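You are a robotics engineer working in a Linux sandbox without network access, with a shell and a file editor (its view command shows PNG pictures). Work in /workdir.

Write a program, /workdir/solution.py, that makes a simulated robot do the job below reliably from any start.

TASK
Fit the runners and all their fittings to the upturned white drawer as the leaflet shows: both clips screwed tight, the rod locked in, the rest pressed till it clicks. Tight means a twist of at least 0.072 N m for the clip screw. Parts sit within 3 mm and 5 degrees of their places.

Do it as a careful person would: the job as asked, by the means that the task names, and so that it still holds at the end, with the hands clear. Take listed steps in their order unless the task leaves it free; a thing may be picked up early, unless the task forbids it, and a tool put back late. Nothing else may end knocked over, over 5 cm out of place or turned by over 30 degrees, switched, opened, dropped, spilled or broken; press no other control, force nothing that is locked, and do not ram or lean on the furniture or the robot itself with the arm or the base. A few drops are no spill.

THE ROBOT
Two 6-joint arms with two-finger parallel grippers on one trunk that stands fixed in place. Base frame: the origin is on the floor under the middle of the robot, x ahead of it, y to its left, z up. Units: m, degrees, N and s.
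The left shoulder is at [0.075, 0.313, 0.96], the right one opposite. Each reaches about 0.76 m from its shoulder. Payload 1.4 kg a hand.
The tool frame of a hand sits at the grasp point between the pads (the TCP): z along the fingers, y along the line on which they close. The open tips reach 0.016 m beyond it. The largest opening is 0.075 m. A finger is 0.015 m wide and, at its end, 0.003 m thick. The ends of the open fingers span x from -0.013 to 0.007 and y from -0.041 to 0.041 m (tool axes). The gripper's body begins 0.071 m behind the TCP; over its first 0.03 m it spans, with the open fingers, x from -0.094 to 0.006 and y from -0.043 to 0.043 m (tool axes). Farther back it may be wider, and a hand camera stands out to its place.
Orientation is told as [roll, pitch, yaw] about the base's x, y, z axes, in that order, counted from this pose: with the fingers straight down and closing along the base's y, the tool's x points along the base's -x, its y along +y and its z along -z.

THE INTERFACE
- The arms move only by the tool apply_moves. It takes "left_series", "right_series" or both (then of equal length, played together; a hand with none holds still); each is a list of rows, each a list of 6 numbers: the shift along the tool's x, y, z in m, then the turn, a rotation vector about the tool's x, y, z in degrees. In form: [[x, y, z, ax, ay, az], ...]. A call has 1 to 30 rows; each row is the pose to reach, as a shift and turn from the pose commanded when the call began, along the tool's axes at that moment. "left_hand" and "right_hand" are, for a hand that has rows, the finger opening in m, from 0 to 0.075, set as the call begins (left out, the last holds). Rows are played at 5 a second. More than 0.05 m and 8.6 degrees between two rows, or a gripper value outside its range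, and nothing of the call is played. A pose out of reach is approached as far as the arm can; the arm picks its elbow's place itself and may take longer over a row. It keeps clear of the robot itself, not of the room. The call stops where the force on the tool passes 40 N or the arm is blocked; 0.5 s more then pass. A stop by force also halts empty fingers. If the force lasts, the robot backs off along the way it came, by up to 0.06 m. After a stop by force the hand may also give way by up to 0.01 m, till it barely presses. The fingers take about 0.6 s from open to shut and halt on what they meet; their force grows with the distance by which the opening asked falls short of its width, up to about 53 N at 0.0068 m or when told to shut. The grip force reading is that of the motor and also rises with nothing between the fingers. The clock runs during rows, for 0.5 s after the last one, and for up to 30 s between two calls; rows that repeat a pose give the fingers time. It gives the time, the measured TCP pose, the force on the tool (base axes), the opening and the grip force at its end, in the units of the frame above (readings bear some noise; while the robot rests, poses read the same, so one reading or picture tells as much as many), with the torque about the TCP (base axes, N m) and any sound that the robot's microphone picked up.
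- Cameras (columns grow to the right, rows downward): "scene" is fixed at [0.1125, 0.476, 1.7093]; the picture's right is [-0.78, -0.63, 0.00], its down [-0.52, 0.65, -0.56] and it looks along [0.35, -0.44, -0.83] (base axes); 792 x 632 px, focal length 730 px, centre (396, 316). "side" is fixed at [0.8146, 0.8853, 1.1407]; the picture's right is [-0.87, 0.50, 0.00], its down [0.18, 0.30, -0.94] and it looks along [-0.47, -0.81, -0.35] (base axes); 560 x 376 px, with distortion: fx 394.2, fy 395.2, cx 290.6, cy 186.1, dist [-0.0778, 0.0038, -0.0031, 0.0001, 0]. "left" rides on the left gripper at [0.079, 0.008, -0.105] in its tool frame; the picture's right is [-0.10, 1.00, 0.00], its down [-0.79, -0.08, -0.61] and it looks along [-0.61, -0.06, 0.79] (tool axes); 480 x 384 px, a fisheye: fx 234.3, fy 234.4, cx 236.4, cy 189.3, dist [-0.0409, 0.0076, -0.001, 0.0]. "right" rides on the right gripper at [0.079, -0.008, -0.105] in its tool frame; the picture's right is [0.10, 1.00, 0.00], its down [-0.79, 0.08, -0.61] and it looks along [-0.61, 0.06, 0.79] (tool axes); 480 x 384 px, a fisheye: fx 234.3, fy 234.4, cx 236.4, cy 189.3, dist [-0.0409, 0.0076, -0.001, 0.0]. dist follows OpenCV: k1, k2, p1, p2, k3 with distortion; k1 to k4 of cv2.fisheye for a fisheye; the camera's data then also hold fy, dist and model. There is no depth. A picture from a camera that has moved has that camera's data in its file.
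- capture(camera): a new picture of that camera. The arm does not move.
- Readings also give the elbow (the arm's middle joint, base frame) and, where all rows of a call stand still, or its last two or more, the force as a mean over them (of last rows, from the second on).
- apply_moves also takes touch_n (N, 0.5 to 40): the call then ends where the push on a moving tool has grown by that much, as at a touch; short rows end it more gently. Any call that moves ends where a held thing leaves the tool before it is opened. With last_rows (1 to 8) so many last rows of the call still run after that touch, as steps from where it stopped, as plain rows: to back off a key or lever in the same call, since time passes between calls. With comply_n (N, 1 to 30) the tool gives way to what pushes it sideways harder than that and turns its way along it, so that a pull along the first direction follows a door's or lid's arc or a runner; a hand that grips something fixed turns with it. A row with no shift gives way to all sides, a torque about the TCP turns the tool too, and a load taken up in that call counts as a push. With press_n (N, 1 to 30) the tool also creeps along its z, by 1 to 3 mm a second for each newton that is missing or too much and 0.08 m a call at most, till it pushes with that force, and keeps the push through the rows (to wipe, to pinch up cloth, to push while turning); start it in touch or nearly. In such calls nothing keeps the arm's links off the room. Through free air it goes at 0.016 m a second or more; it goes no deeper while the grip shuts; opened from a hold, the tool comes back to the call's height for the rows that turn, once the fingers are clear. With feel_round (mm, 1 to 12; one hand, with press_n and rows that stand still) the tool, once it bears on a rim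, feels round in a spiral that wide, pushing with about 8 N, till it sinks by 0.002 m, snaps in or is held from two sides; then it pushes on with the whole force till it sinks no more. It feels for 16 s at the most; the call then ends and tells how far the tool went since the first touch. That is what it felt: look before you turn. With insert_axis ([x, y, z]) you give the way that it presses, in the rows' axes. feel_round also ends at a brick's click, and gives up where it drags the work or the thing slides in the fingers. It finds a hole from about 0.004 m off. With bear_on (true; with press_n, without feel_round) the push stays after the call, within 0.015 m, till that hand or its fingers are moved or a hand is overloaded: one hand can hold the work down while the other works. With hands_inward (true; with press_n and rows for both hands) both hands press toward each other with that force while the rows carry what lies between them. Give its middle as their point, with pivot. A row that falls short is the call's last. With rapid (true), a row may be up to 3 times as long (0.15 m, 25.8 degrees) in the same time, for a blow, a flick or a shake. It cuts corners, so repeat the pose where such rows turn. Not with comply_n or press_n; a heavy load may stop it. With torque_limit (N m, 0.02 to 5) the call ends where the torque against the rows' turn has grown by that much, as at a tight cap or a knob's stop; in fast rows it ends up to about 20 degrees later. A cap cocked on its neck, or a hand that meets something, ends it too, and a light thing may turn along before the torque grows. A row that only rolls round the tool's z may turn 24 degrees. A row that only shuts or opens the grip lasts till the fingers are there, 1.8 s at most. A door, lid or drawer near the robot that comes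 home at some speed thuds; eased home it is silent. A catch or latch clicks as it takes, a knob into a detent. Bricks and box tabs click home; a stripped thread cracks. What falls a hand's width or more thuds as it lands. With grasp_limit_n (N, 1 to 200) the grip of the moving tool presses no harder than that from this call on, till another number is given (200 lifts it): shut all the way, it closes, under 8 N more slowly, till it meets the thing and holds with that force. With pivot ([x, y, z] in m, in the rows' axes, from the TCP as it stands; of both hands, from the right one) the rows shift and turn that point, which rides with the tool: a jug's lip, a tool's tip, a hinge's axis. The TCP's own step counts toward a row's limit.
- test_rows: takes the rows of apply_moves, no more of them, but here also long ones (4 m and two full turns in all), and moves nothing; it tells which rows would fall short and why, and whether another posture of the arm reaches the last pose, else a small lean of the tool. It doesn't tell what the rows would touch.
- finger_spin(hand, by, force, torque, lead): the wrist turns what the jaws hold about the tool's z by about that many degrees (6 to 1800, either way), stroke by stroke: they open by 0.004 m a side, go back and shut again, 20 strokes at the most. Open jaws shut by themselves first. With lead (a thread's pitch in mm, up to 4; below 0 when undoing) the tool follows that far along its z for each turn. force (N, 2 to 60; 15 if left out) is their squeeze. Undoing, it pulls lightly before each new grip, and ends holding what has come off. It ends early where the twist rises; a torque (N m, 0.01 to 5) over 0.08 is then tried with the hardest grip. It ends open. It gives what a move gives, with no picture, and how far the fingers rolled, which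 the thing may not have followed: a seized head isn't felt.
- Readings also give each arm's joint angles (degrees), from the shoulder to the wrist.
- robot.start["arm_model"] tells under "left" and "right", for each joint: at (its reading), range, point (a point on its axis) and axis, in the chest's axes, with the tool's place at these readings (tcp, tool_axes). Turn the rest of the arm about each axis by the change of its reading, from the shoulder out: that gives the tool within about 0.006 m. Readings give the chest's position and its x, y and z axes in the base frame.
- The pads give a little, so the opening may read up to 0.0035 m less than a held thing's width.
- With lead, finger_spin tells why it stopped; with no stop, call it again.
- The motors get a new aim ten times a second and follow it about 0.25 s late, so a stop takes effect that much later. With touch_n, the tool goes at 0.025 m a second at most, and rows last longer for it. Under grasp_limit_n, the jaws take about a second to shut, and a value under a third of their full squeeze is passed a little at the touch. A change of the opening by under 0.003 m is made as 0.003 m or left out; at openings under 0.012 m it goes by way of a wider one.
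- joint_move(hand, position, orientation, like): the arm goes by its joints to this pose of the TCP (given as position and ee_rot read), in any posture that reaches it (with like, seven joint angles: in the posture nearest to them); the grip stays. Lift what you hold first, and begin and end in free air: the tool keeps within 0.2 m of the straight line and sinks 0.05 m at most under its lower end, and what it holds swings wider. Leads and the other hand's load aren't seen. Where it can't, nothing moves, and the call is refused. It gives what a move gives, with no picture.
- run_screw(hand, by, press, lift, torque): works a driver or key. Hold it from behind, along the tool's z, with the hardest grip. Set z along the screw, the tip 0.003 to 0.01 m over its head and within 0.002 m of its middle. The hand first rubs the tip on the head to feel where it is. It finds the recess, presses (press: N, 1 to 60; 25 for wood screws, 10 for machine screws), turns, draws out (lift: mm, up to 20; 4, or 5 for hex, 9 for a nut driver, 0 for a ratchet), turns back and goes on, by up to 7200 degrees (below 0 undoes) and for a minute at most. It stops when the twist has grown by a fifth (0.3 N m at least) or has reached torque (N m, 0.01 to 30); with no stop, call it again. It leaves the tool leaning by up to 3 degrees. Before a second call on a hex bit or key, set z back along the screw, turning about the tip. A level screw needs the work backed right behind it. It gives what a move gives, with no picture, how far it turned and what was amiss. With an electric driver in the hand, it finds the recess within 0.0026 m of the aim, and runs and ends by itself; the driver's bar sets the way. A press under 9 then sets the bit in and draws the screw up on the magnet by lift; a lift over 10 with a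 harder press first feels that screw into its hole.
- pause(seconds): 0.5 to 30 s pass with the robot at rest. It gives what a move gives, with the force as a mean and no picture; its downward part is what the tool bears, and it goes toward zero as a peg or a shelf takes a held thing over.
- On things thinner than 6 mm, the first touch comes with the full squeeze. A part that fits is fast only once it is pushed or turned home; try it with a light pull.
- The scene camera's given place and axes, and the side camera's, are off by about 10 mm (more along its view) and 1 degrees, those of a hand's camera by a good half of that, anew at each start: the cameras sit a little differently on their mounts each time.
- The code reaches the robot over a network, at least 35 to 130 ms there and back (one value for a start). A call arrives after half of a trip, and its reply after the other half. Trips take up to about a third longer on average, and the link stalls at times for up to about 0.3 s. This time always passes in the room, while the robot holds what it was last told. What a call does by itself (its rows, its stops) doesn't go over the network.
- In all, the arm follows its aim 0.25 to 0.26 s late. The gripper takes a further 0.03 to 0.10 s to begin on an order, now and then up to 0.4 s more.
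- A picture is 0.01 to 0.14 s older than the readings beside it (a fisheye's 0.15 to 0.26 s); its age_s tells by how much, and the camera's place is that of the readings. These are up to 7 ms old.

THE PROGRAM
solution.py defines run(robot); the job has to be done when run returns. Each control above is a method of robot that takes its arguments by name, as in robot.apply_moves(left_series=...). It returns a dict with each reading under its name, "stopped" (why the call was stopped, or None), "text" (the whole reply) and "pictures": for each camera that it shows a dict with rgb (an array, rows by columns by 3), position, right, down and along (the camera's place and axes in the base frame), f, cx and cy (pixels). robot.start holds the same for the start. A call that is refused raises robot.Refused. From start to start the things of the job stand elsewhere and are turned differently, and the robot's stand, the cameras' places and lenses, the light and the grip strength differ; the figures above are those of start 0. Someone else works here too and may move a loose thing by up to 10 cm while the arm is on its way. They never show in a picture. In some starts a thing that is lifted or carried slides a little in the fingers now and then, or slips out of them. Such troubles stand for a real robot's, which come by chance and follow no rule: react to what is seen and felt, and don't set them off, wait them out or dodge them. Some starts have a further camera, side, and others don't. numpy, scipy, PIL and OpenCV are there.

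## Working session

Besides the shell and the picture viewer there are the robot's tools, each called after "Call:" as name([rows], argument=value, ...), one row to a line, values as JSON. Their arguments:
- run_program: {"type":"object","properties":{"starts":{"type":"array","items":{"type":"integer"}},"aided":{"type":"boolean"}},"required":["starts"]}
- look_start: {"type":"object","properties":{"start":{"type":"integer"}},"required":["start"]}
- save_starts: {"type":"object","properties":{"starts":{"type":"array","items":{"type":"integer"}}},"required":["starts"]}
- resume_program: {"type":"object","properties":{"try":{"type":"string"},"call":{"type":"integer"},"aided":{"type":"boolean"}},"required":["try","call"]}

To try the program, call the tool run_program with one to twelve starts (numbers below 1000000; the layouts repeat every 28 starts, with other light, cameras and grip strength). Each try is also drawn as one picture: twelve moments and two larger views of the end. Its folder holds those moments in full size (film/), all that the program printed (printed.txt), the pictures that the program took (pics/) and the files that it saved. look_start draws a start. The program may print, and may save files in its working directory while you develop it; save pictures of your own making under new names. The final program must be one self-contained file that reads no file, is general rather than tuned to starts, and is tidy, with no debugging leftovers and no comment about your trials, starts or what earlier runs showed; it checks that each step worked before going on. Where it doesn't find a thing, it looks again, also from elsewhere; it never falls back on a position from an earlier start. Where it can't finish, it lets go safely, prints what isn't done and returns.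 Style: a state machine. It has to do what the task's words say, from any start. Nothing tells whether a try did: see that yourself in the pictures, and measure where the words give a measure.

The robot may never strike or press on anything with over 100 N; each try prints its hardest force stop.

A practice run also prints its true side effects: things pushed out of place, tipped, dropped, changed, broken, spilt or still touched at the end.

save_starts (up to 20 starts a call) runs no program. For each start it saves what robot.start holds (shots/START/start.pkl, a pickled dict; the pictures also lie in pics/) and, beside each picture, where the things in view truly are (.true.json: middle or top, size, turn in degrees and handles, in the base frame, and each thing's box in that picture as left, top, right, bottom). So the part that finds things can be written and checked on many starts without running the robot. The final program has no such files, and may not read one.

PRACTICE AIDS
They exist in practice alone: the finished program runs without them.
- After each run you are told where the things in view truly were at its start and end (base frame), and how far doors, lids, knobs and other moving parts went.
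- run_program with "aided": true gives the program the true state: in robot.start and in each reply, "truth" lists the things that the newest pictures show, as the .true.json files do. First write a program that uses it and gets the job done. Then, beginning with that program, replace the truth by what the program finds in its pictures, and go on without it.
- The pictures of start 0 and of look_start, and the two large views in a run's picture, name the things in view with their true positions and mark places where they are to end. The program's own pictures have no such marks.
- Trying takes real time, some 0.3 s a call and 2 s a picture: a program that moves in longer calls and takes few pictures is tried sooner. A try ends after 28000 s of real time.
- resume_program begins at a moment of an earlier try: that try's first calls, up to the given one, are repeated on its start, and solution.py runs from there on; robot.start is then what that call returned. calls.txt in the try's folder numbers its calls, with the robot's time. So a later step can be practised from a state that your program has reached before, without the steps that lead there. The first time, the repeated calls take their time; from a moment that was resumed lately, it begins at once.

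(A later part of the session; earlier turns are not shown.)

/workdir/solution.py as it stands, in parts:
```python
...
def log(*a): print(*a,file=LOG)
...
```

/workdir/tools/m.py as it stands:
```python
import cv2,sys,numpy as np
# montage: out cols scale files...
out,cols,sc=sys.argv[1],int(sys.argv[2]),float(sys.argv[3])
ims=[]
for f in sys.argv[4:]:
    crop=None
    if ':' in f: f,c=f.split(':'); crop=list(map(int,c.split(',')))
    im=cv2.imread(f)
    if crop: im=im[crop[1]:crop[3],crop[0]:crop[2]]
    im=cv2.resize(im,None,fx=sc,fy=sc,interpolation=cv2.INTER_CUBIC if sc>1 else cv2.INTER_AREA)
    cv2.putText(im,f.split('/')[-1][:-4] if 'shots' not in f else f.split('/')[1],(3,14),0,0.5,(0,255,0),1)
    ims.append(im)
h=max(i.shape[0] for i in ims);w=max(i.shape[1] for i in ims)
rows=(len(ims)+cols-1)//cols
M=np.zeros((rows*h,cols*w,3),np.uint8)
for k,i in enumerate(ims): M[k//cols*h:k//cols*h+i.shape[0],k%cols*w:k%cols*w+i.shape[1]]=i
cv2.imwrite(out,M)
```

Call:
run_program(starts=[10,38,66,94,122,150], aided=true)

```text
start 10: the program ran to its end; ended at 168 s after 98 calls; force stops 0; side effects: none; picture: runs/014_start10/film.png
truly, at the start (base frame, m): left locking clip middle [0.338, 0.22, 0.741], turned -90.0 degrees; right locking clip middle [0.338, -0.35, 0.741], turned -90.0 degrees; pinion rod middle [0.453, 0.33, 0.756], turned 0.0 degrees; clip screw middle [0.318, 0.28, 0.739], turned -90.0 degrees; release lever middle [0.422, 0.22, 0.743], turned -90.0 degrees; height wheel middle [0.373, 0.28, 0.739], turned -90.0 degrees; left runner middle [0.453, 0.147, 0.754], turned -90.0 degrees; end buffer middle [0.428, 0.28, 0.741], turned -90.0 degrees; soft close damper middle [0.519, 0.21, 0.743], turned -90.0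 degrees; white rod bearing middle [0.493, 0.265, 0.746], turned -90.0 degrees; rod lock middle [0.496, 0.379, 0.727], turned -1.0 degrees; clip screw middle [0.318, -0.41, 0.739], turned -90.0 degrees; release lever middle [0.422, -0.35, 0.743], turned -90.0 degrees; height wheel middle [0.265, -0.209, 0.731], turned -72.0 degrees; right runner middle [0.453, -0.277, 0.754], turned -90.0 degrees; end buffer middle [0.388, -0.51, 0.728], turned 17.0 degrees
truly, at the end (base frame, m): left locking clip middle [0.365, 0.007, 0.808], turned -89.0 degrees; right locking clip middle [0.338, -0.35, 0.741], turned -90.0 degrees; pinion rod middle [0.453, 0.33, 0.756], turned 0.0 degrees; clip screw middle [0.318, 0.28, 0.739], turned -90.0 degrees; release lever middle [0.378, -0.006, 0.823], turned -89.0 degrees; height wheel middle [0.377, 0.02, 0.819], turned -90.0 degrees; left runner middle [0.453, 0.147, 0.754], turned -90.0 degrees; end buffer middle [0.428, 0.28, 0.741], turned -90.0 degrees; soft close damper middle [0.519, 0.21, 0.743], turned -90.0 degrees; white rod bearing middle [0.493, 0.265, 0.746], turned -90.0 degrees; rod lock middle [0.496, 0.379, 0.727], turned 0.0 degrees; clip screw middle [0.318, -0.41, 0.739], turned -90.0 degrees; release lever middle [0.422, -0.35, 0.743], turned -90.0 degrees; height wheel middle [0.265, -0.209, 0.731], turned -72.0 degrees; right runner middle [0.453, -0.277, 0.754], turned -90.0 degrees; end buffer middle [0.388, -0.51, 0.728], turned 17.0 degrees

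start 38: the program ran to its end; ended at 289 s after 160 calls; force stops 0; side effects: none; picture: runs/014_start38/film.png
truly, at the start (base frame, m): left locking clip middle [0.338, 0.22, 0.741], turned -90.0 degrees; right locking clip middle [0.338, -0.35, 0.741], turned -90.0 degrees; pinion rod middle [0.453, 0.33, 0.756], turned 0.0 degrees; clip screw middle [0.318, 0.28, 0.739], turned -90.0 degrees; release lever middle [0.422, 0.22, 0.743], turned -90.0 degrees; height wheel middle [0.373, 0.28, 0.739], turned -90.0 degrees; left runner middle [0.453, 0.147, 0.754], turned -90.0 degrees; end buffer middle [0.428, 0.28, 0.741], turned -90.0 degrees; soft close damper middle [0.519, 0.21, 0.743], turned -90.0 degrees; white rod bearing middle [0.493, 0.265, 0.746], turned -90.0 degrees; rod lock middle [0.496, 0.379, 0.727], turned -1.0 degrees; clip screw middle [0.318, -0.41, 0.739], turned -90.0 degrees; release lever middle [0.422, -0.35, 0.743], turned -90.0 degrees; height wheel middle [0.265, -0.209, 0.731], turned -72.0 degrees; right runner middle [0.453, -0.277, 0.754], turned -90.0 degrees; end buffer middle [0.388, -0.51, 0.728], turned 17.0 degrees
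truly, at the end (base frame, m): left locking clip middle [0.338, 0.22, 0.741], turned -90.0 degrees; right locking clip middle [0.338, -0.35, 0.741], turned -90.0 degrees; pinion rod middle [0.453, 0.33, 0.756], turned 0.0 degrees; clip screw middle [0.318, 0.28, 0.739], turned -90.0 degrees; release lever middle [0.422, 0.22, 0.743], turned -90.0 degrees; height wheel middle [0.373, 0.28, 0.739], turned -90.0 degrees; left runner middle [0.458, 0.049, 0.821], turned -90.0 degrees; end buffer middle [0.358, 0.049, 0.831], turned -90.0 degrees; soft close damper middle [0.454, 0.049, 0.832], turned -90.0 degrees; white rod bearing middle [0.551, 0.057, 0.841], turned -106.0 degrees; rod lock middle [0.496, 0.379, 0.727], turned 0.0 degrees; release lever middle [0.422, -0.35, 0.743], turned -90.0 degrees; height wheel middle [0.265, -0.209, 0.731], turned -72.0 degrees; right runner middle [0.453, -0.277, 0.754], turned -90.0 degrees; end buffer middle [0.388, -0.51, 0.728], turned 17.0 degrees; soft close damper middle [0.518, -0.34, 0.743], turned -90.0 degrees

start 66: the program ran to its end; ended at 199 s after 119 calls; force stops 0; side effects: none; picture: runs/014_start66/film.png
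truly, at the start (base frame, m): left locking clip middle [0.338, 0.22, 0.741], turned -90.0 degrees; right locking clip middle [0.338, -0.35, 0.741], turned -90.0 degrees; pinion rod middle [0.453, 0.33, 0.756], turned 0.0 degrees; clip screw middle [0.318, 0.28, 0.739], turned -90.0 degrees; release lever middle [0.422, 0.22, 0.743], turned -90.0 degrees; height wheel middle [0.373, 0.28, 0.739], turned -90.0 degrees; left runner middle [0.453, 0.147, 0.754], turned -90.0 degrees; end buffer middle [0.428, 0.28, 0.741], turned -90.0 degrees; soft close damper middle [0.519, 0.21, 0.743], turned -90.0 degrees; white rod bearing middle [0.493, 0.265, 0.746], turned -90.0 degrees; rod lock middle [0.496, 0.379, 0.727], turned -1.0 degrees; clip screw middle [0.318, -0.41, 0.739], turned -90.0 degrees; release lever middle [0.422, -0.35, 0.743], turned -90.0 degrees; height wheel middle [0.265, -0.209, 0.731], turned -72.0 degrees; right runner middle [0.453, -0.277, 0.754], turned -90.0 degrees; end buffer middle [0.388, -0.51, 0.728], turned 17.0 degrees
truly, at the end (base frame, m): left locking clip middle [0.365, 0.007, 0.808], turned -89.0 degrees; right locking clip middle [0.338, -0.35, 0.741], turned -90.0 degrees; pinion rod middle [0.453, 0.33, 0.756], turned 0.0 degrees; clip screw middle [0.318, 0.28, 0.739], turned -90.0 degrees; release lever middle [0.378, -0.006, 0.823], turned -89.0 degrees; height wheel middle [0.377, 0.02, 0.819], turned -90.0 degrees; left runner middle [0.453, 0.147, 0.754], turned -90.0 degrees; end buffer middle [0.428, 0.28, 0.741], turned -90.0 degrees; soft close damper middle [0.519, 0.21, 0.743], turned -90.0 degrees; white rod bearing middle [0.493, 0.265, 0.746], turned -90.0 degrees; rod lock middle [0.496, 0.379, 0.727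], turned 0.0 degrees; clip screw middle [0.318, -0.41, 0.739], turned -90.0 degrees; release lever middle [0.422, -0.35, 0.743], turned -90.0 degrees; height wheel middle [0.265, -0.209, 0.731], turned -72.0 degrees; right runner middle [0.453, -0.277, 0.754], turned -90.0 degrees; end buffer middle [0.388, -0.51, 0.728], turned 17.0 degrees

start 94: the program ran to its end; ended at 405 s after 224 calls; force stops 0; side effects: none; picture: runs/014_start94/film.png
truly, at the start (base frame, m): left locking clip middle [0.338, 0.22, 0.741], turned -90.0 degrees; right locking clip middle [0.338, -0.35, 0.741], turned -90.0 degrees; pinion rod middle [0.453, 0.33, 0.756], turned 0.0 degrees; clip screw middle [0.318, 0.28, 0.739], turned -90.0 degrees; release lever middle [0.422, 0.22, 0.743], turned -90.0 degrees; height wheel middle [0.373, 0.28, 0.739], turned -90.0 degrees; left runner middle [0.453, 0.147, 0.754], turned -90.0 degrees; end buffer middle [0.428, 0.28, 0.741], turned -90.0 degrees; soft close damper middle [0.519, 0.21, 0.743], turned -90.0 degrees; white rod bearing middle [0.493, 0.265, 0.746], turned -90.0 degrees; rod lock middle [0.496, 0.379, 0.727], turned -1.0 degrees; clip screw middle [0.318, -0.41, 0.739], turned -90.0 degrees; release lever middle [0.422, -0.35, 0.743], turned -90.0 degrees; height wheel middle [0.265, -0.209, 0.731], turned -72.0 degrees; right runner middle [0.453, -0.277, 0.754], turned -90.0 degrees; end buffer middle [0.388, -0.51, 0.728], turned 17.0 degrees
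truly, at the end (base frame, m): left locking clip middle [0.338, 0.22, 0.741], turned -90.0 degrees; right locking clip middle [0.338, -0.35, 0.741], turned -90.0 degrees; pinion rod middle [0.453, 0.33, 0.756], turned 0.0 degrees; clip screw middle [0.318, 0.28, 0.739], turned -90.0 degrees; release lever middle [0.422, 0.22, 0.743], turned -90.0 degrees; height wheel middle [0.373, 0.28, 0.739], turned -90.0 degrees; left runner middle [0.458, 0.048, 0.821], turned -90.0 degrees; end buffer middle [0.358, 0.049, 0.831], turned -91.0 degrees; soft close damper middle [0.452, 0.162, 0.746], turned -147.0 degrees; white rod bearing middle [0.52, 0.237, 0.752], turned -31.0 degrees; rod lock middle [0.496, 0.379, 0.727], turned 0.0 degrees; release lever middle [0.422, -0.35, 0.743], turned -90.0 degrees; height wheel middle [0.265, -0.209, 0.731], turned -72.0 degrees; right runner middle [0.453, -0.277, 0.754], turned -90.0 degrees; end buffer middle [0.388, -0.51, 0.728], turned 17.0 degrees; soft close damper middle [0.519, -0.34, 0.743], turned -90.0 degrees

start 122: the program ran to its end; ended at 184 s after 70 calls; force stops 1, the hardest at 40 N; side effects: none; picture: runs/014_start122/film.png
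truly, at the start (base frame, m): left locking clip middle [0.338, 0.22, 0.741], turned -90.0 degrees; right locking clip middle [0.338, -0.35, 0.741], turned -90.0 degrees; pinion rod middle [0.453, 0.33, 0.756], turned 0.0 degrees; clip screw middle [0.318, 0.28, 0.739], turned -90.0 degrees; release lever middle [0.422, 0.22, 0.743], turned -90.0 degrees; height wheel middle [0.373, 0.28, 0.739], turned -90.0 degrees; left runner middle [0.453, 0.147, 0.754], turned -90.0 degrees; end buffer middle [0.428, 0.28, 0.741], turned -90.0 degrees; soft close damper middle [0.519, 0.21, 0.743], turned -90.0 degrees; white rod bearing middle [0.493, 0.265, 0.746], turned -90.0 degrees; rod lock middle [0.496, 0.379, 0.727], turned -1.0 degrees; clip screw middle [0.318, -0.41, 0.739], turned -90.0 degrees; release lever middle [0.422, -0.35, 0.743], turned -90.0 degrees; height wheel middle [0.265, -0.209, 0.731], turned -72.0 degrees; right runner middle [0.453, -0.277, 0.754], turned -90.0 degrees; end buffer middle [0.388, -0.51, 0.728], turned 17.0 degrees
truly, at the end (base frame, m): left locking clip middle [0.367, 0.006, 0.808], turned -90.0 degrees; right locking clip middle [0.338, -0.35, 0.741], turned -90.0 degrees; pinion rod middle [0.453, 0.33, 0.756], turned 0.0 degrees; clip screw middle [0.355, 0.006, 0.814], turned 119.0 degrees; release lever middle [0.424, 0.22, 0.743], turned -90.0 degrees; height wheel middle [0.375, 0.28, 0.739], turned -90.0 degrees; left runner middle [0.455, 0.147, 0.754], turned -90.0 degrees; end buffer middle [0.43, 0.28, 0.741], turned -89.0 degrees; soft close damper middle [0.52, 0.21, 0.743], turned -90.0 degrees; white rod bearing middle [0.495, 0.265, 0.746], turned -90.0 degrees; rod lock middle [0.496, 0.379, 0.727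], turned 0.0 degrees; clip screw middle [0.318, -0.41, 0.739], turned -90.0 degrees; release lever middle [0.422, -0.35, 0.743], turned -90.0 degrees; height wheel middle [0.265, -0.209, 0.731], turned -72.0 degrees; right runner middle [0.453, -0.277, 0.754], turned -90.0 degrees; end buffer middle [0.388, -0.51, 0.728], turned 17.0 degrees

start 150: the program ran to its end; ended at 571 s after 232 calls; force stops 0; side effects: none; picture: runs/014_start150/film.png
truly, at the start (base frame, m): left locking clip middle [0.338, 0.22, 0.741], turned -90.0 degrees; right locking clip middle [0.338, -0.35, 0.741], turned -90.0 degrees; pinion rod middle [0.453, 0.33, 0.756], turned 0.0 degrees; clip screw middle [0.318, 0.28, 0.739], turned -90.0 degrees; release lever middle [0.422, 0.22, 0.743], turned -90.0 degrees; height wheel middle [0.373, 0.28, 0.739], turned -90.0 degrees; left runner middle [0.453, 0.147, 0.754], turned -90.0 degrees; end buffer middle [0.428, 0.28, 0.741], turned -90.0 degrees; soft close damper middle [0.519, 0.21, 0.743], turned -90.0 degrees; white rod bearing middle [0.493, 0.265, 0.746], turned -90.0 degrees; rod lock middle [0.496, 0.379, 0.727], turned -1.0 degrees; clip screw middle [0.318, -0.41, 0.739], turned -90.0 degrees; release lever middle [0.422, -0.35, 0.743], turned -90.0 degrees; height wheel middle [0.265, -0.209, 0.731], turned -72.0 degrees; right runner middle [0.453, -0.277, 0.754], turned -90.0 degrees; end buffer middle [0.388, -0.51, 0.728], turned 17.0 degrees
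truly, at the end (base frame, m): left locking clip middle [0.366, 0.006, 0.808], turned -90.0 degrees; right locking clip middle [0.338, -0.351, 0.741], turned -90.0 degrees; pinion rod middle [0.453, 0.329, 0.756], turned 0.0 degrees; clip screw middle [0.353, 0.006, 0.81], turned -124.0 degrees; release lever middle [0.422, 0.22, 0.743], turned -90.0 degrees; height wheel middle [0.373, 0.28, 0.739], turned -90.0 degrees; left runner middle [0.453, 0.147, 0.754], turned -90.0 degrees; end buffer middle [0.428, 0.279, 0.741], turned -90.0 degrees; soft close damper middle [0.519, 0.21, 0.743], turned -90.0 degrees; white rod bearing middle [0.494, 0.265, 0.746], turned -90.0 degrees; rod lock middle [0.496, 0.379, 0.727], turned 0.0 degrees; release lever middle [0.422, -0.351, 0.743], turned -90.0 degrees; height wheel middle [0.265, -0.209, 0.731], turned -72.0 degrees; right runner middle [0.453, -0.278, 0.754], turned -90.0 degrees; end buffer middle [0.388, -0.51, 0.728], turned 17.0 degrees; soft close damper middle [0.518, -0.341, 0.743], turned -90.0 degrees
```

```bash
cd /workdir; f(){ sed -E 's/\(array\(//; s/array\(//; s/\)//g; s/ +/ /g' $1 | cut -c1-150; }; f runs/014_start10/log.txt; echo; f runs/014_start66/log.txt | grep -E "==|aim|peck|heard|after"
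```

```text
cal 0.69 [-0.47 -0.77 4.17 -0.1 -2.46 0.07]
cal 0.71 [-0.03 0.6 0.06 -0.24 -0.12 -0.13]
cal 0.73 [ 0.5 0.14 0.33 0.29 -0.16 0.2 ]
== clip 14.9
hover 0.61 [-3.27 0.61 -0.54 0.06 0.49 -0.23]
at [-0.21 0.46 -0.4 0.07 0.19 0.15]
shut 0.57 [ 0.03 0.09 -0.33 0.06 0.18 0.19] 0.0511 49.8
lifted 0.58 0.83 [ 0.19 0.1 -0.32 -0.31 0.45 0.28] [-118., 287., 157.], -89.0, 1, [148., 167.] [-117.59 286.9 157.15]
over 0.67 [-0.44 1.99 9.12 0.42 0.1 -0.02] F [ 0.7 -0.9 -1.3] [-89., 74., 97.], -90.0, 1, [ 88., 107.]
 aim kin [-0.87 0.33 8.38 -0.01 0.02 -0.03] F [-0.3 0.1 -0.2]
 peck 0.68 [0.14 0.23 1.65 0.07 0.1 0.13] F [-0.1 0.8 0. ] [-88., 72., 90.], -90.0, 0, [81., 99.]
push4 0.67 [ 0.06 0.39 -0.04 -0. 0.12 0.09] F [-0.2 0.4 0.8] [-88., 72., 88.], -90.0, 0, [79., 97.]
push7 0.65 [ 0.06 0.26 -0.08 0.05 0.19 0.08] F [-0.3 0.1 6. ] [-88., 72., 88.], -90.0, 0, [79., 97.]
push11 0.64 [ 0.06 0.3 -0.19 -0.07 0.29 0.08] F [ 1. -0.7 9.9] [-88., 72., 88.], -90.0, 0, [79., 97.]
push16 0.64 [ 0.12 0.22 -0.22 -0.03 0.3 0.09] F [ 0.7 0.6 14.9] [-88., 72., 88.], -90.0, 0, [79., 97.]
push22 0.66 [ 0.25 0.17 -0.33 -0.05 0.1 0.06] F [ 0.9 1. 20.8] [-88., 72., 88.], -90.0, 0, [79., 97.]
push28 0.67 [ 0.33 0.13 -0.33 -0. 0.05 0.08] F [-2.5 2.4 25.5] [-88., 72., 88.], -90.0, 0, [79., 97.]
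after 0.73 [-88., 72., 88.], -90.0, 0, [79., 97.]
== wheel 67.4
hover 0.6 [ 0.19 0.55 0.09 0.02 -0.14 0.01]
at [ 0.76 0.59 1.18 -0.06 -0.03 0. ]
at [-0.19 0.23 0.14 -0.06 -0. -0.01]
shut 0.58 [ 0.11 0.45 -0.04 -0.08 0.01 0.1 ] 0.0204 49.8
lifted 0.67 0.38 [ 0.01 0.07 -0.14 0.07 0.28 -0.02] [-83., 346., 158.], -90.0, 1, [149., 166.] [-82.23 345.29 157.67]
over 0.69 [-0.71 0.82 11.24 0.17 0.37 -0.07] F [-0.2 0.1 -0.5] [-77., 85., 110.], -90.0, 0, [101., 118.]
 aim kin [ 0.62 0.5 9.6 -0.03 -0.06 0.02] F [-1.1 1.5 -0.7]
 peck 0.69 [-0.32 0.43 1.46 0.03 0.13 0.18] F [-1.4 1.1 -0.2] [-77., 85., 100.], -90.0, 0, [ 91., 108.]
push4 0.69 [-0.25 0.37 1.35 -0.09 -0.04 0.14] F [-1.9 1.5 2. ] [-77., 85., 100.], -90.0, 0, [ 91., 108.]
push7 0.69 [-0.28 0.26 1.38 -0.06 -0.02 0.16] F [-3.3 3. 5.2] [-76., 85., 100.], -90.0, 0, [ 91., 108.]
push11 0.68 [-0.18 0.28 1.15 -0. -0.02 0.08] F [-2.1 2.1 9.4] [-76., 85., 100.], -90.0, 0, [ 91., 108.]
 #64 t=113 apply_moves {'heard': 'snap'}
push16 0.69 [-0.01 -0.01 0.27 0.26 0.13 0.13] F [ 1.3 0. 13.4] [-76., 85., 99.], -90.0, 0, [ 90., 107.]
after 0.71 [-76., 85., 99.], -90.0, 0, [ 90., 107.]
== lever 117.8
hover 0.63 [ 0.23 0.33 0.12 -0.06 -0.22 0.19]
at [-1.84 0.61 -1.43 0.09 0.26 -0.03]
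at [ 0.8 0.19 0.64 -0.02 -0.16 0.06]
shut 0.61 [ 1.11 0.34 0.83 -0.08 -0.19 0.07] 0.0129 50.4
lifted 0.63 0.49 [ 0.28 0.08 -0.05 -0.03 1.2 0.13] [-35., 286., 157.], -90.0, 1, [144., 170.] [-34.69 286.02 157.26]
over 0.69 [-2.13 0.49 11.37 0.19 0.39 -0.06] F [-2.6 2.4 -1.8] [-77., 59., 114.], -90.0, 1, [101., 127.]
 aim kin [-1.03 -0.63 9.86 -0.06 0.25 -0. ] F [ 0.4 -0.7 -0.9]
 peck 0.69 [-0.35 -0. 1.59 0.17 -0.05 0. ] F [ 0.1 -0.5 1.4] [-76., 58., 104.], -90.0, 1, [ 91., 117.]
push4 0.69 [-0.3 -0.05 1.51 0.16 -0.07 -0.05] F [-1.6 1.4 3.2] [-76., 58., 104.], -90.0, 1, [ 91., 117.]
push7 0.71 [-0.21 -0.06 1.44 0.14 -0.04 0.02] F [ 1.4 -1.5 6.1] [-76., 58., 104.], -90.0, 1, [ 91., 117.]
push11 0.7 [-0.09 -0.07 1.32 0.15 -0.02 -0.04] F [-1. 1.2 9.2] [-75., 58., 104.], -90.0, 1, [ 91., 117.]
 #93 t=163 apply_moves {'heard': 'snap'}
push16 0.69 [-0.12 -0.19 0.31 0.14 0.09 -0.03] F [ 2.4 -2.7 16.2] [-75., 58., 103.], -90.0, 1, [ 90., 115.]
after 0.71 [-75., 59., 103.], -89.0, 0, [ 90., 115.]

== clip 12.6
 aim kin [0.02 2.39 6.44 0.18 0.02 0.12] F [ 0. -1.5 0.1]
 peck 0.75 [-0.33 1.78 6.62 0.19 0.11 -0.03] F [-0.5 -0.5 2.8] [-89., 74., 94.], -90.0, 1, [ 85., 104.]
 aim kin [-0.35 0.14 8.16 0. 0.01 -0.23] F [-2.2 2.2 -1.5]
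 peck 0.75 [-0.37 1.68 6.45 -0.13 -0.09 0.02] F [-0.2 -0.1 1.9] [-89., 74., 94.], -90.0, 1, [ 85., 104.]
 aim kin [ 0.41 0.5 9.57 -0.11 -0.15 0.02] F [-3.3 2.9 -0.8]
 peck 0.75 [0.19 0.97 6.53 0.2 0.23 0.03] F [0.8 0.3 2.3] [-88., 73., 94.], -90.0, 1, [ 85., 104.]
 aim kin [-0.74 0.55 8.34 0.12 0.21 -0.01] F [ 2. -1.3 -0.2]
 peck 0.71 [0.08 0.16 0.73 0.01 0.1 0.18] F [-1.2 2.3 -0.8] [-88., 72., 88.], -90.0, 1, [79., 98.]
after 0.78 [-88., 72., 88.], -90.0, 0, [79., 97.]
== wheel 83.2
 aim kin [-0.65 2.12 8.08 0.16 0.07 0.02] F [-1.3 0.4 -1.5]
 peck 0.76 [-0.8 2.4 7.01 0.05 0.2 0.12] F [-1.3 0.4 2.5] [-77., 86., 105.], -90.0, 0, [ 97., 114.]
 aim kin [-0.02 1.94 10.66 0.05 0.01 0.1 ] F [-3.8 3.4 -1.5]
 peck 0.76 [-0.06 1.94 7.07 -0.12 -0. 0.01] F [-0.3 1.4 2.2] [-76., 86., 106.], -90.0, 1, [ 97., 114.]
 aim kin [ 0.72 -0.99 11.46 -0.17 -0.19 0.06] F [-2.5 1.3 -1.2]
 peck 0.76 [-0.41 0.54 1.41 0.36 0.48 0.08] F [ 3.2 -1.8 1.5] [-77., 85., 100.], -90.0, 0, [ 91., 108.]
 #80 t=138 apply_moves {'heard': 'snap'}
after 0.75 [-76., 85., 99.], -90.0, 0, [ 90., 107.]
== lever 142.7
 aim kin [-2.37 2.04 7.62 0.19 0.25 0.02] F [-2.9 2.9 -1.1]
 peck 0.73 [-1.28 0.05 7.28 -0. 0.04 -0.18] F [-0.7 0.7 2.9] [-77., 58., 110.], -89.0, 1, [ 97., 122.]
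 aim kin [-0.07 0.49 9.69 0.06 0.06 -0.28] F [-0.3 -0.2 -0.4]
 peck 0.74 [-0.42 2.17 7.3 0.27 0.27 0.01] F [-2.2 1.3 2.9] [-76., 60., 110.], -89.0, 1, [ 97., 122.]
 aim kin [ 0.18 0.02 8.77 0.01 0.1 -0.07] F [-0.8 0.6 -1.1]
 peck 0.75 [0.08 0.75 3.43 0.06 0.04 0.25] F [-1.7 2.1 -0.1] [-75., 59., 106.], -89.0, 1, [ 93., 118.]
 #114 t=194 apply_moves {'heard': 'snap'}
after 0.76 [-75., 59., 103.], -89.0, 0, [ 90., 115.]
```

```bash
cd /workdir && f(){ sed -E 's/\(array\(//; s/array\(//; s/\)//g; s/ +/ /g' $1 | cut -c1-150; }; f runs/014_start38/log.txt | grep -E "==|peck|heard|after|push|#|lifted|shut"; for s in 10 38 66 94 122 150; do python - <<E
import glob,os,time
fs=sorted(glob.glob('runs/014_start$s/pics/*_left.png'));C={int(l.split()[0]):float(l.split()[1]) for l in open('runs/014_start$s/calls.txt')}
t0=os.path.getmtime('runs/014_start10/solution.py')
print($s,len(fs),[(round(C.get(int(os.path.basename(f)[:3]),0)),round(os.path.getmtime(f)-t0)) for f in fs[::max(1,len(fs)//7)]+fs[-1:]], round(os.path.getmtime('runs/014_start$s/log.txt')-t0))
E
done
```

```text
== runner 14.6
shut 0.62 [-1.59 0.22 -1.43 -0.12 0.09 0.08] 0.0255 49.8
lifted 0.7 0.64 [ 0.18 0.16 -0.25 -0.12 0.09 -0.14] [ 1., 212., 151.], -90.0, 2, [126., 176.] [ 0.76 212.01 151.03]
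 peck 0.75 [-5.68 0.85 13.97 0.24 0.98 -0.62] F [-5.8 3.5 6. ] [ -1., 115., 115.], -91.0, 6, [ 81., 148.]
 peck 0.71 [ 1.01 -0.29 2.61 0.09 -0.09 -0.08] F [-3.8 3.5 -0.1] [ 6., 114., 104.], -90.0, 1, [ 79., 128.]
push4 0.73 [ 0.89 -0.3 1.1 0.38 0.12 -0.01] F [ 0.1 -0.9 3. ] [ 6., 114., 102.], -90.0, 1, [ 79., 126.]
push7 0.72 [ 0.93 -0.34 0.95 0.21 -0.12 0.1 ] F [ 1.3 -1.3 6.8] [ 6., 114., 102.], -90.0, 0, [ 79., 125.]
push11 0.73 [ 0.87 -0.38 0.93 0.25 -0.04 0.22] F [-4.6 1.5 11.1] [ 6., 114., 102.], -90.0, 0, [ 79., 125.]
push16 0.72 [ 0.74 -0.35 0.45 0.29 -0.03 0.23] F [ 1.8 -1.6 15.4] [ 5., 114., 101.], -90.0, 0, [ 79., 124.]
 #38 t=71 apply_moves {'heard': 'snap'}
push22 0.72 [ 0.36 -0.25 0.26 0.52 -0.02 0.12] F [ 3.2 -3.9 21.8] [ 5., 114., 101.], -90.0, 0, [ 79., 123.]
 #40 t=73 apply_moves {'heard': 'pop'}
 #41 t=75 apply_moves {'heard': 'snap'}
after 0.73 [ 5., 114., 101.], -90.0, 0, [ 79., 123.]
== damper 76.8
shut 0.6 [ 0.21 0.15 -1.11 0.03 0.06 0.17] 0.015 49.4
lifted 0.75 0.43 [-0.02 0.12 -0.21 -0.16 0.47 -0.38] [ 61., 276., 153.], -90.0, 2, [141., 165.] [ 60.7 275.69 152.6 ]
 peck 0.78 [0.28 1.29 5.81 0.07 0.09 0.09] F [-3.9 3.4 1.8] [ 1., 115., 118.], -90.0, 0, [107., 129.]
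 peck 0.77 [-0.06 0.14 3.23 -0.07 0.24 -0.03] F [ 0. -1.2 0.6] [ 1., 114., 115.], -90.0, 0, [104., 127.]
push4 0.78 [-0.57 0.05 0.96 -0.02 0.42 0.08] F [ 2.5 -2.7 3.5] [ 0., 114., 113.], -90.0, 0, [102., 124.]
push7 0.78 [-0.57 0.02 0.89 -0.02 0.33 0.08] F [ 2.5 -1.4 6.5] [ 0., 114., 113.], -90.0, 0, [102., 124.]
push11 0.77 [-0.44 0.02 0.82 -0.15 0.04 0.16] F [-4.8 3.4 9.7] [ 0., 114., 113.], -90.0, 0, [102., 124.]
 #71 t=131 apply_moves {'heard': 'snap'}
push16 0.75 [-0.24 -0.22 -0.17 -0.2 0.03 0.12] F [ 0.1 0.9 14.2] [ 1., 114., 112.], -90.0, 0, [101., 123.]
after 0.75 [ 1., 114., 112.], -90.0, 0, [101., 123.]
== buffer 135.5
shut 0.64 [ 0.08 -0.13 -0.21 0.14 0.02 0.15] 0.0126 50.0
lifted 0.68 0.6 [ 0.3 -0.08 0.21 0.02 -0.25 -0. ] [-28., 345., 155.], -90.0, 1, [144., 166.] [-27.92 345.57 155.04]
 peck 0.76 [ 0.26 0.03 1.42 -0.21 -0. -0.11] F [1. 0.2 0.8] [-95., 114., 112.], -90.0, 0, [101., 122.]
push4 0.76 [ 0.36 -0.02 1.35 -0.05 -0.19 -0.04] F [-1.5 0.2 3. ] [-95., 114., 112.], -90.0, 0, [101., 122.]
push7 0.75 [ 0.34 -0. 1.32 -0.01 -0.14 -0.1 ] F [0.2 1.4 5.9] [-95., 114., 112.], -90.0, 0, [101., 122.]
push11 0.75 [ 0.39 -0.04 1.18 0.07 -0.07 -0.1 ] F [1.1 0.9 9.6] [-95., 114., 112.], -90.0, 0, [101., 122.]
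 #100 t=180 apply_moves {'heard': 'snap'}
push16 0.73 [ 0.56 -0.28 0.14 -0.08 -0.32 -0.1 ] F [-0.6 0.9 14.3] [-95., 114., 111.], -90.0, 0, [100., 121.]
after 0.73 [-95., 114., 111.], -90.0, 0, [100., 121.]
== bearing 185.0
shut 0.61 [ 1.43 -0.15 3.48 0.05 -0.45 -0.21] 0.0213 50.1
lifted 0.71 0.61 [ 0.22 0. 0.36 0.1 -0.28 -0.12] [ 37., 330., 152.], -90.0, 1, [138., 167.] [ 36.88 330.45 152.46]
 peck 0.76 [-27.84 10.15 22.48 -1.5 -1.77 -0.08] F [-3.6 2.5 9.2] [ 71., 124., 137.], -90.0, 2, [122., 152.]
 peck 0.77 [-28.23 10.13 22.53 -1.5 -1.69 -0.23] F [ 0.6 -1. 13. ] [ 71., 124., 137.], -90.0, 2, [122., 152.]
 peck 0.63 [-27.72 11.5 22.29 -1.88 -1.8 -0.38] F [-6.2 3. 7.9] [ 71., 124., 137.], -90.0, 2, [122., 152.]
 peck 0.65 [-27.5 11.52 22.26 -1.68 -1.54 -0.4 ] F [-2. -0.3 9.8] [ 71., 124., 137.], -90.0, 2, [122., 152.]
 peck 0.67 [-27.23 11.56 22.14 -1.44 -1.12 -0.3 ] F [0. 0. 9.9] [ 72., 124., 137.], -90.0, 2, [123., 152.]
 peck 0.76 [-27.09 10.03 22.55 -1.51 -1.69 -0.24] F [-5.3 2.5 9.3] [ 72., 124., 137.], -90.0, 2, [122., 152.]
 peck 0.77 [-26.87 10.03 22.5 -1.75 -1.72 -0.32] F [-5.4 2.1 8.3] [ 72., 124., 137.], -90.0, 2, [122., 152.]
 peck 0.67 [-26.43 11.32 22.27 -1.62 -1.36 -0.37] F [-1.9 0.9 10.2] [ 73., 124., 137.], -90.0, 2, [123., 152.]
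push4 0.77 [-25.99 9.82 22.51 -1.51 -1.42 -0.01] F [ 2.5 -1.8 7.6] [ 73., 124., 137.], -90.0, 2, [122., 152.]
push7 0.78 [-26.04 9.88 22.59 -1.73 -2.04 0.18] F [-1.2 -0.7 10.2] [ 73., 124., 137.], -90.0, 2, [122., 152.]
push11 0.77 [-25.74 9.89 22.36 -1.08 -0.66 0.06] F [-1.3 0.2 12.7] [ 73., 124., 137.], -90.0, 1, [123., 151.]
push16 0.78 [-26.01 9.88 22.52 -1.51 -1.66 0.04] F [-2.2 0.7 19.8] [ 73., 124., 137.], -90.0, 2, [122., 152.]
push22 0.77 [-25.69 9.93 22.41 -1.61 -1.2 0.15] F [-3.9 1.4 21.8] [ 73., 124., 137.], -90.0, 2, [122., 152.]
 #155 t=284 apply_moves {'stopped': 'stopped in row 10 (left hand: the arm was blocked; the commanded pose is now the measured one', 'stopped in row 1
push28 0.77 [-26.2 9.91 22.58 -1.74 -1.58 0.09] F [ 3.2 -1.5 2.7] [ 73., 124., 137.], -90.0, 2, [122., 152.]
after 0.71 [ 98., 122., 121.], -106.0, 90, [107., 135.]
10 36 [(0, -1798132731), (39, -1798132731), (62, -1798132731), (89, -1798132731), (130, -1798132731), (154, -1798132731), (0, -1798132731), (0, -1798132731), (0, -1798132731)] 321
38 56 [(0, -1798132731), (66, -1798132731), (113, -1798132731), (166, -1798132731), (219, -1798132731), (276, -1798132731), (0, -1798132731), (0, -1798132731)] 661
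66 43 [(0, -1798132731), (45, -1798132731), (78, -1798132731), (110, -1798132731), (149, -1798132731), (183, -1798132731), (0, -1798132731), (0, -1798132731), (0, -1798132731)] 376
94 79 [(0, -1798132731), (86, -1798132731), (146, -1798132731), (228, -1798132731), (294, -1798132731), (356, -1798132731), (0, -1798132731), (0, -1798132731), (0, -1798132731)] 1079
122 26 [(0, -1798132731), (21, -1798132731), (48, -1798132731), (62, -1798132731), (77, -1798132731), (95, -1798132731), (184, -1798132731), (0, -1798132731), (0, -1798132731), (0, -1798132731)] 399
150 50 [(0, -1798132731), (49, -1798132731), (92, -1798132731), (134, -1798132731), (238, -1798132731), (405, -1798132731), (562, -1798132731), (0, -1798132731), (0, -1798132731)] 1531
```

```bash
cd /workdir && f(){ sed -E 's/\(array\(//; s/array\(//; s/\)//g; s/ +/ /g' $1 | cut -c1-${2:-150}; }; f runs/014_start122/log.txt 420 | sed -n '/== screw/,$p' | grep -vE "^(left|right)_|^$|^t:|^chest"; echo; f runs/014_start150/log.txt | sed -n '/== screw/,$p' | awk 'NR<22 || /screw/'
```

```text
== screw 70.3
hover 0.64 [-2.23 0.54 -0.02 -0.06 0.31 0.1 ]
at [ 1.01 0.29 0.31 -0.03 -0.28 -0.04]
at [-0.93 -0.31 -0.24 -0.03 0.02 -0.26]
at [ 0.52 -0.25 -0.38 -0.04 -0.06 0.09]
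shut 0.66 [ 0.82 -0.85 -0.22 -0.17 -0.22 0.05] 0.0078 49.3
lifted 0.75 0.06 [ 0.05 0.08 0.03 0.03 0.03 -0. ] [-135., 344., 151.], -90.0, 2, [140., 162.] [-135.14 345.14 151.38]
over 0.73 [-0.64 1.59 22.34 0.25 0.21 -0.01] F [-0.4 0.8 -0.4] [-101., 73., 112.], -90.0, 2, [101., 123.]
 aim kin [-0.06 0.15 20.46 0.14 -0.03 0. ] F [-2.8 2.8 -1.5]
 peck 0.73 [-1.07 0.94 11.02 0.44 0.13 -0.02] F [ 1.7 -0.3 0.1] [-101., 72., 101.], -90.0, 3, [ 90., 112.]
in 0.75 [ 0.11 0.79 5.08 0.44 -0. -0.06] F [-3.2 2. 0.7] [-100., 72., 95.], -90.0, 0, [ 84., 106.]
 #62 t=139 finger_spin {'stopped': 'the force on the tool passed its limit at 40 N (the readings are from after the stop; the commanded pose is now the measured one', 'fingers rolled': 141.0, 'strokes': 4}
spun 0.72 [ 3.49 0.11 2.67 2.96 2.24 -166.82] F [0.1 0.3 0.2] [-98., 71., 94.], 125.0, 0, [ 83., 105.]
 #64 t=160 finger_spin {'stopped': 'the arm has no room for the strokes', 'fingers rolled': 3.0, 'strokes': 3}
spun 0.74 [ 4.26 0.29 3.06 2.87 3.36 -166.98] F [ 1. -1.3 0.4] [-98., 71., 94.], 123.0, 0, [ 83., 105.]
 #66 t=181 finger_spin {'stopped': 'the arm has no room for the strokes', 'fingers rolled': 3.0, 'strokes': 3}
spun 0.73 [ 6.22 0.53 1.79 3.62 5.02 -167.09] F [ 0.8 -1.4 0.4] [-98., 71., 94.], 119.0, 0, [ 83., 105.]
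after 0.68 [-98., 71., 94.], 119.0, 0, [ 83., 105.]

== screw 94.1
hover 0.65 [-7.68 0.87 -3.98 -0.01 1.24 0.27]
at [-3.31 0.14 -2.11 0.22 0.57 -0.19]
at [-2.08 -0.24 -1.35 0.11 0.29 0.09]
at [-0.91 -0.02 -0.75 0.12 0.18 0.1 ]
shut 0.62 [-1.06 -0.25 -1.01 0.09 0.26 0.02] 0.0078 49.5
lifted 0.72 0.2 [-0.01 -0.05 -0.01 0.04 0.06 -0. ] [-138., 345., 153.], -90.0, 2, [142., 164.] [-136.7 345.66 153.38]
over 0.74 [-0.53 0.79 22.85 0.37 0.31 -0.07] F [-1.1 1.4 -1. ] [-101., 72., 113.], -90.0, 2, [102., 124.]
 aim kin [-0.44 0.65 19.54 -0.05 0.23 0.04] F [-0.7 0.4 -0.4]
 peck 0.74 [-0.51 0.87 11.32 0.26 -0.05 -0.11] F [-1.3 2.3 0.2] [-101., 73., 101.], -90.0, 2, [ 90., 112.]
in 0.74 [0.19 0.17 4.97 0.36 0.17 0.04] F [ 0.8 -0.9 1.2] [-100., 72., 95.], -90.0, 0, [ 84., 106.]
turned [ 1.24 0.7 -2.2 0.23 0.18 1.47] 0.0078 [-0.08, -0.09, 0.04]
screw 0.49 [ 0.26 -0.16 3.8 0.21 0.43 -0.01] [-100., 72., 95.], -157.0, 0, [ 84., 106.]
grip [ 0.29 0.16 -0.28 0.04 -0.11 -0.01] 0.0081 21.3
turned [ 1.24 -1.1 -0.37 -0.2 0.12 1.6 ] 0.0081 [0.02, -0.12, 0.03]
screw 0.47 [ 0.23 -0.13 3.42 0.21 0.37 -0.01] [-100., 72., 94.], 67.0, 0, [ 83., 105.]
grip [-0.09 -0.11 0.9 -0.16 0.06 -0. ] 0.0081 24.4
turned [ 1.17 -0.9 0.92 -0.32 -0.17 1.8 ] 0.0081 [-0.01, -0.09, 0.06]
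screw 0.47 [-0.06 0.02 3.4 -0.01 -0.07 -0. ] [-100., 72., 94.], -69.0, 0, [ 83., 105.]
grip [ 0.58 -0.5 -0.88 0.08 -0.04 0.04] 0.0078 33.4
turned [ 0.91 -0.45 -1.04 0.13 0.21 1.7 ] 0.0078 [0.05, -0.1, 0.08]
screw 0.46 [ 0.28 -0.14 3.1 0.22 0.43 -0. ] [-100., 72., 94.], 157.0, 0, [ 83., 105.]
screw 0.4 [ 0.23 -0.13 2.7 0.2 0.35 -0.01] [-100., 72., 93.], 20.0, 0, [ 82., 104.]
screw 0.46 [ 0.21 -0.11 2.45 0.17 0.3 -0. ] [-100., 72., 93.], -115.0, 0, [ 82., 104.]
screw 0.37 [ 0.26 -0.13 1.94 0.2 0.38 -0. ] [-100., 72., 93.], 109.0, 0, [ 82., 104.]
screw 0.39 [ 0.19 -0.08 1.19 0.04 0.31 -0. ] [-100., 72., 92.], -25.0, 0, [ 81., 103.]
screw 0.45 [-0.02 0.01 1.47 0.02 -0.01 -0. ] [-100., 71., 92.], -165.0, 0, [ 81., 103.]
screw 0.5 [-0.04 0.06 1.98 -0.09 -0.01 0. ] [-99., 71., 92.], -163.0, 0, [ 81., 103.]
screw 0.52 [ 0.22 -0.12 1.66 0.19 0.33 -0.01] [-99., 71., 92.], 62.0, 0, [ 81., 103.]
screw 0.49 [ 0.32 -0.18 0.56 0.23 0.49 -0. ] [-99., 71., 92.], -76.0, 0, [ 81., 103.]
screw 0.5 [ 0.39 -0.17 0.9 0.24 0.59 -0.01] [-99., 71., 91.], 145.0, 0, [ 80., 102.]
screw 0.49 [ 0.17 -0.11 -0.16 0.15 0.28 -0. ] [-99., 71., 91.], 7.0, 0, [ 80., 102.]
screw 0.33 [ 0.01 -0. -0.64 -0.06 0.01 -0. ] [-99., 71., 91.], -132.0, 0, [ 80., 102.]
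screw 0.32 [-0.01 0.02 -0.72 -0.05 0.01 -0. ] [-99., 71., 90.], 89.0, 0, [ 79., 101.]
screw 0.41 [ 0.03 -0.02 -0.85 0.05 0.05 0. ] [-99., 71., 90.], -48.0, 0, [ 79., 101.]
screw 0.5 [ 0.19 -0.1 -1.3 0.09 0.32 -0.01] [-99., 71., 90.], -100.0, 0, [ 79., 101.]
screw 0.35 [ 0.05 0. -1.19 -0.06 0.09 -0. ] [-99., 71., 90.], -104.0, 0, [ 79., 101.]
screw 0.46 [ 0.08 -0.02 -0.8 0.03 0.11 0. ] [-99., 71., 90.], -108.0, 0, [ 79., 101.]
screw 0.32 [-0.03 -0.01 -1.52 -0.02 -0.06 0. ] [-99., 71., 90.], -119.0, 0, [ 79., 101.]
screw 0.47 [ 0.26 -0.08 -0.9 0.13 0.37 -0. ] [-100., 71., 90.], -124.0, 0, [ 79., 101.]
```

```bash
cd /workdir && f(){ sed -E 's/\(array\(//; s/array\(//; s/\)//g; s/ +/ /g' $1 | cut -c1-${2:-150}; }; f runs/014_start150/log.txt | sed -n '/== screw/,$p' | grep -E "turned|grip|#" | tail -34 | paste - - | cut -c1-200; f runs/014_start94/log.txt | grep -E "==|heard|after|#" | cut -c1-120;  f runs/014_start94/log.txt | sed -n '/== damper/,/== buffer/p' | grep -E "peck|push|lifted" | cut -c1-140
```

```text
turned [ 0.39 -0.41 -0.08 -0.34 -0.06 1.48] 0.0078 [-0.04, -0.08, 0.07]	grip [-0.63 -0.57 0.06 -0.18 0.17 -0.17] 0.0081 33.0
turned [ 0.31 -0.6 0.06 -0.17 0.03 1.76] 0.0081 [-0.01, -0.08, 0.08]	grip [ 0.05 0.74 -0.42 0.14 0.08 -0. ] 0.0078 26.1
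turned [ 0.71 -1.71 -0.2 -0.37 -0.23 1.66] 0.0081 [-0.06, -0.05, 0.05]	grip [-0.92 -0.24 0.33 -0.08 -0.17 0.09] 0.0081 19.2
turned [ 0.53 -0.78 0.07 -0.17 0.06 1.57] 0.0081 [-0.06, -0.1, 0.07]	grip [ 3.72 -0.51 5.38 -0.45 -0.75 0.6 ] 0.0003 0.0
turned [ 0.62 -3.63 4.92 -0.85 -0.08 1.66] 0.0 [0.0, -0.09, 0.08]	grip [ 0.8 1.33 0.66 -0.02 -0.03 0.11] 0.0075 30.2
turned [ 2.46 -3.56 0.39 -0.46 -0.29 1.38] 0.0075 [-0.03, -0.11, 0.08]	grip [ 0.08 -0.42 -0.52 -0.03 -0.15 -0.03] 0.0078 34.5
turned [ 1.41 -1.12 -0.37 -0.21 -0.09 1.79] 0.0078 [-0.01, -0.03, 0.06]	grip [ 0.14 -0.57 -0.79 -0.08 -0.02 0.03] 0.0078 32.0
turned [ 1.4 -1.04 -0.16 -0.32 -0.01 1.57] 0.0078 [-0.09, -0.04, 0.04]	grip [ 0.16 -0.33 0.42 0.07 0.05 0.06] 0.0075 31.1
turned [ 1.6 -1.94 0.65 -0.32 -0.01 1.59] 0.0075 [-0.06, -0.02, 0.08]	grip [-0.26 -0.89 0.19 0.02 -0.09 0.03] 0.0078 26.0
turned [ 1.29 -1.05 0.91 -0.38 0.08 1.66] 0.0078 [0.01, -0.06, 0.05]	grip [ 0.4 0.18 0.79 -0.1 -0.08 0.1 ] 0.0078 27.6
turned [ 1.47 -1.88 1.09 -0.53 -0.09 1.55] 0.0078 [-0.03, -0.11, 0.09]	grip [ 0.41 0.21 1.69 -0.03 -0.12 0.01] 0.0075 33.4
turned [ 1.28 -2.11 2.08 -0.4 -0.18 1.34] 0.0075 [-0.08, -0.12, 0.06]	grip [ 0.23 -0.46 1.32 -0.06 -0.21 0.04] 0.0078 16.4
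turned [ 1.22 -1.04 1.65 -0.28 0.09 1.45] 0.0078 [-0.06, -0.04, 0.07]	grip [ 0.69 0.36 1.7 -0.07 -0.21 0.32] 0.0078 20.6
turned [-0.26 2.6 2.19 0.31 0.4 1.96] 0.0078 [0.03, -0.04, 0.16]	grip [ 0.12 -0.13 0.69 -0.09 -0.27 -0.17] 0.0078 30.5
turned [ 2.77 -5.01 1.37 -0.99 -0.35 2.11] 0.0078 [-0.04, -0.09, 0.16]	grip [ 0.13 -0.31 1.27 -0.08 -0.19 -0.04] 0.0078 34.3
turned [-0.04 1.05 1.92 0.08 0.35 2.86] 0.0075 [0.0, -0.06, 0.25]	grip [ 0.14 -0.58 1.56 -0.13 -0.29 -0.06] 0.0075 30.3
turned [-1.95 5.36 3.1 1.05 0.96 1.46] 0.006 [-0.02, -0.07, 0.05]	grip [ 0.22 -0.28 0.37 -0.02 0.06 -0.1 ] 0.0078 24.6
== runner 14.2
after 0.51 [ 0., 114., 115.], -90.0, 6, [ 81., 148.]
== damper 110.5
after 0.69 [ -2., 227., 26.], -138.0, 90, [18., 34.]
== buffer 210.1
 #146 t=270 apply_moves {'heard': 'snap'}
after 0.69 [-95., 107., 114.], -91.0, 15, [102., 126.]
== bearing 310.6
 #219 t=400 apply_moves {'heard': 'snap'}
 #222 t=404 apply_moves {'heard': 'thud'}
 #223 t=405 apply_moves {'left hand out of reach, approached as far as the arm can': "row 1 (row 1: the arm can't take t
after 0.2 [ 67., 302., 32.], -31.0, 90, [18., 46.]
lifted 0.63 0.42 [ 0.11 0.11 0.03 -0.26 0.24 0.24] [ 63., 275., 155.], -90.0, 2, [143., 166.] [ 63.6 275.79 154.06]
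 peck 0.75 [-1.75 -3.78 20.58 -1.11 -0.63 -0.15] F [ 1. -1.2 9.8] [ -1., 110., 133.], -91.0, 2, [121., 145.]
 peck 0.74 [-1.35 -3.8 20.6 -1.1 -0.65 -0.14] F [ 0.9 -0.7 9.8] [ -1., 110., 133.], -90.0, 2, [121., 145.]
 peck 0.74 [-0.94 -3.8 20.61 -1.47 -0.72 -0.29] F [-5.2 2.8 8. ] [ -1., 110., 133.], -91.0, 3, [121., 145.]
 peck 0.74 [-0.58 -3.85 20.57 -1.48 -0.77 -0.32] F [ 1.1 -1.7 9.7] [ 0., 110., 133.], -91.0, 2, [121., 144.]
 peck 0.74 [-0.21 -3.8 20.54 -1.56 -0.89 -0.18] F [-3.1 1.2 8.1] [ 0., 110., 133.], -90.0, 2, [121., 144.]
 peck 0.73 [ 0.23 -3.9 20.5 -1.56 -0.89 -0.26] F [-4.6 0.7 8.4] [ 1., 110., 133.], -91.0, 2, [121., 144.]
 peck 0.73 [ 0.61 -3.95 20.52 -1.7 -1.01 -0.29] F [-1. -0.9 8.4] [ 1., 110., 133.], -91.0, 2, [121., 144.]
 peck 0.72 [ 1.01 -3.99 20.58 -1.75 -1.11 -0.26] F [-7.5 3.9 6.7] [ 1., 110., 133.], -91.0, 2, [121., 144.]
push4 0.73 [ 1.05 -3.74 20.17 -1.09 -0.16 -0.09] F [ 0.9 -1.4 6.7] [ 1., 110., 132.], -90.0, 1, [121., 144.]
push7 0.71 [ 1.24 -3.67 20.1 -1.02 -0.06 0.04] F [-1.3 0.9 7.4] [ 2., 110., 132.], -90.0, 1, [121., 144.]
push11 0.72 [ 1.35 -3.66 20.01 -0.96 0.09 0.1 ] F [ 2.9 -1.9 12.6] [ 2., 110., 132.], -90.0, 1, [121., 144.]
push16 0.72 [ 1.45 -3.65 20.11 -1.14 -0.2 0.06] F [-1.2 0.9 16.9] [ 2., 110., 132.], -90.0, 1, [121., 144.]
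push22 0.74 [ 1.62 -3.62 20.02 -1.15 -0.15 0.06] F [ 1.1 -0.2 22.7] [ 2., 110., 132.], -90.0, 1, [121., 144.]
push28 0.72 [ 1.91 -3.59 20.01 -1.37 -0.17 0.12] F [-0.7 -0.9 27.4] [ 2., 110., 132.], -90.0, 1, [121., 144.]
```

```bash
cd /workdir
python tools/m.py v/a.png 3 0.8 shots/{0,3,7,12,15,20}/pics/000_scene.png
```

```text
(no output)
```

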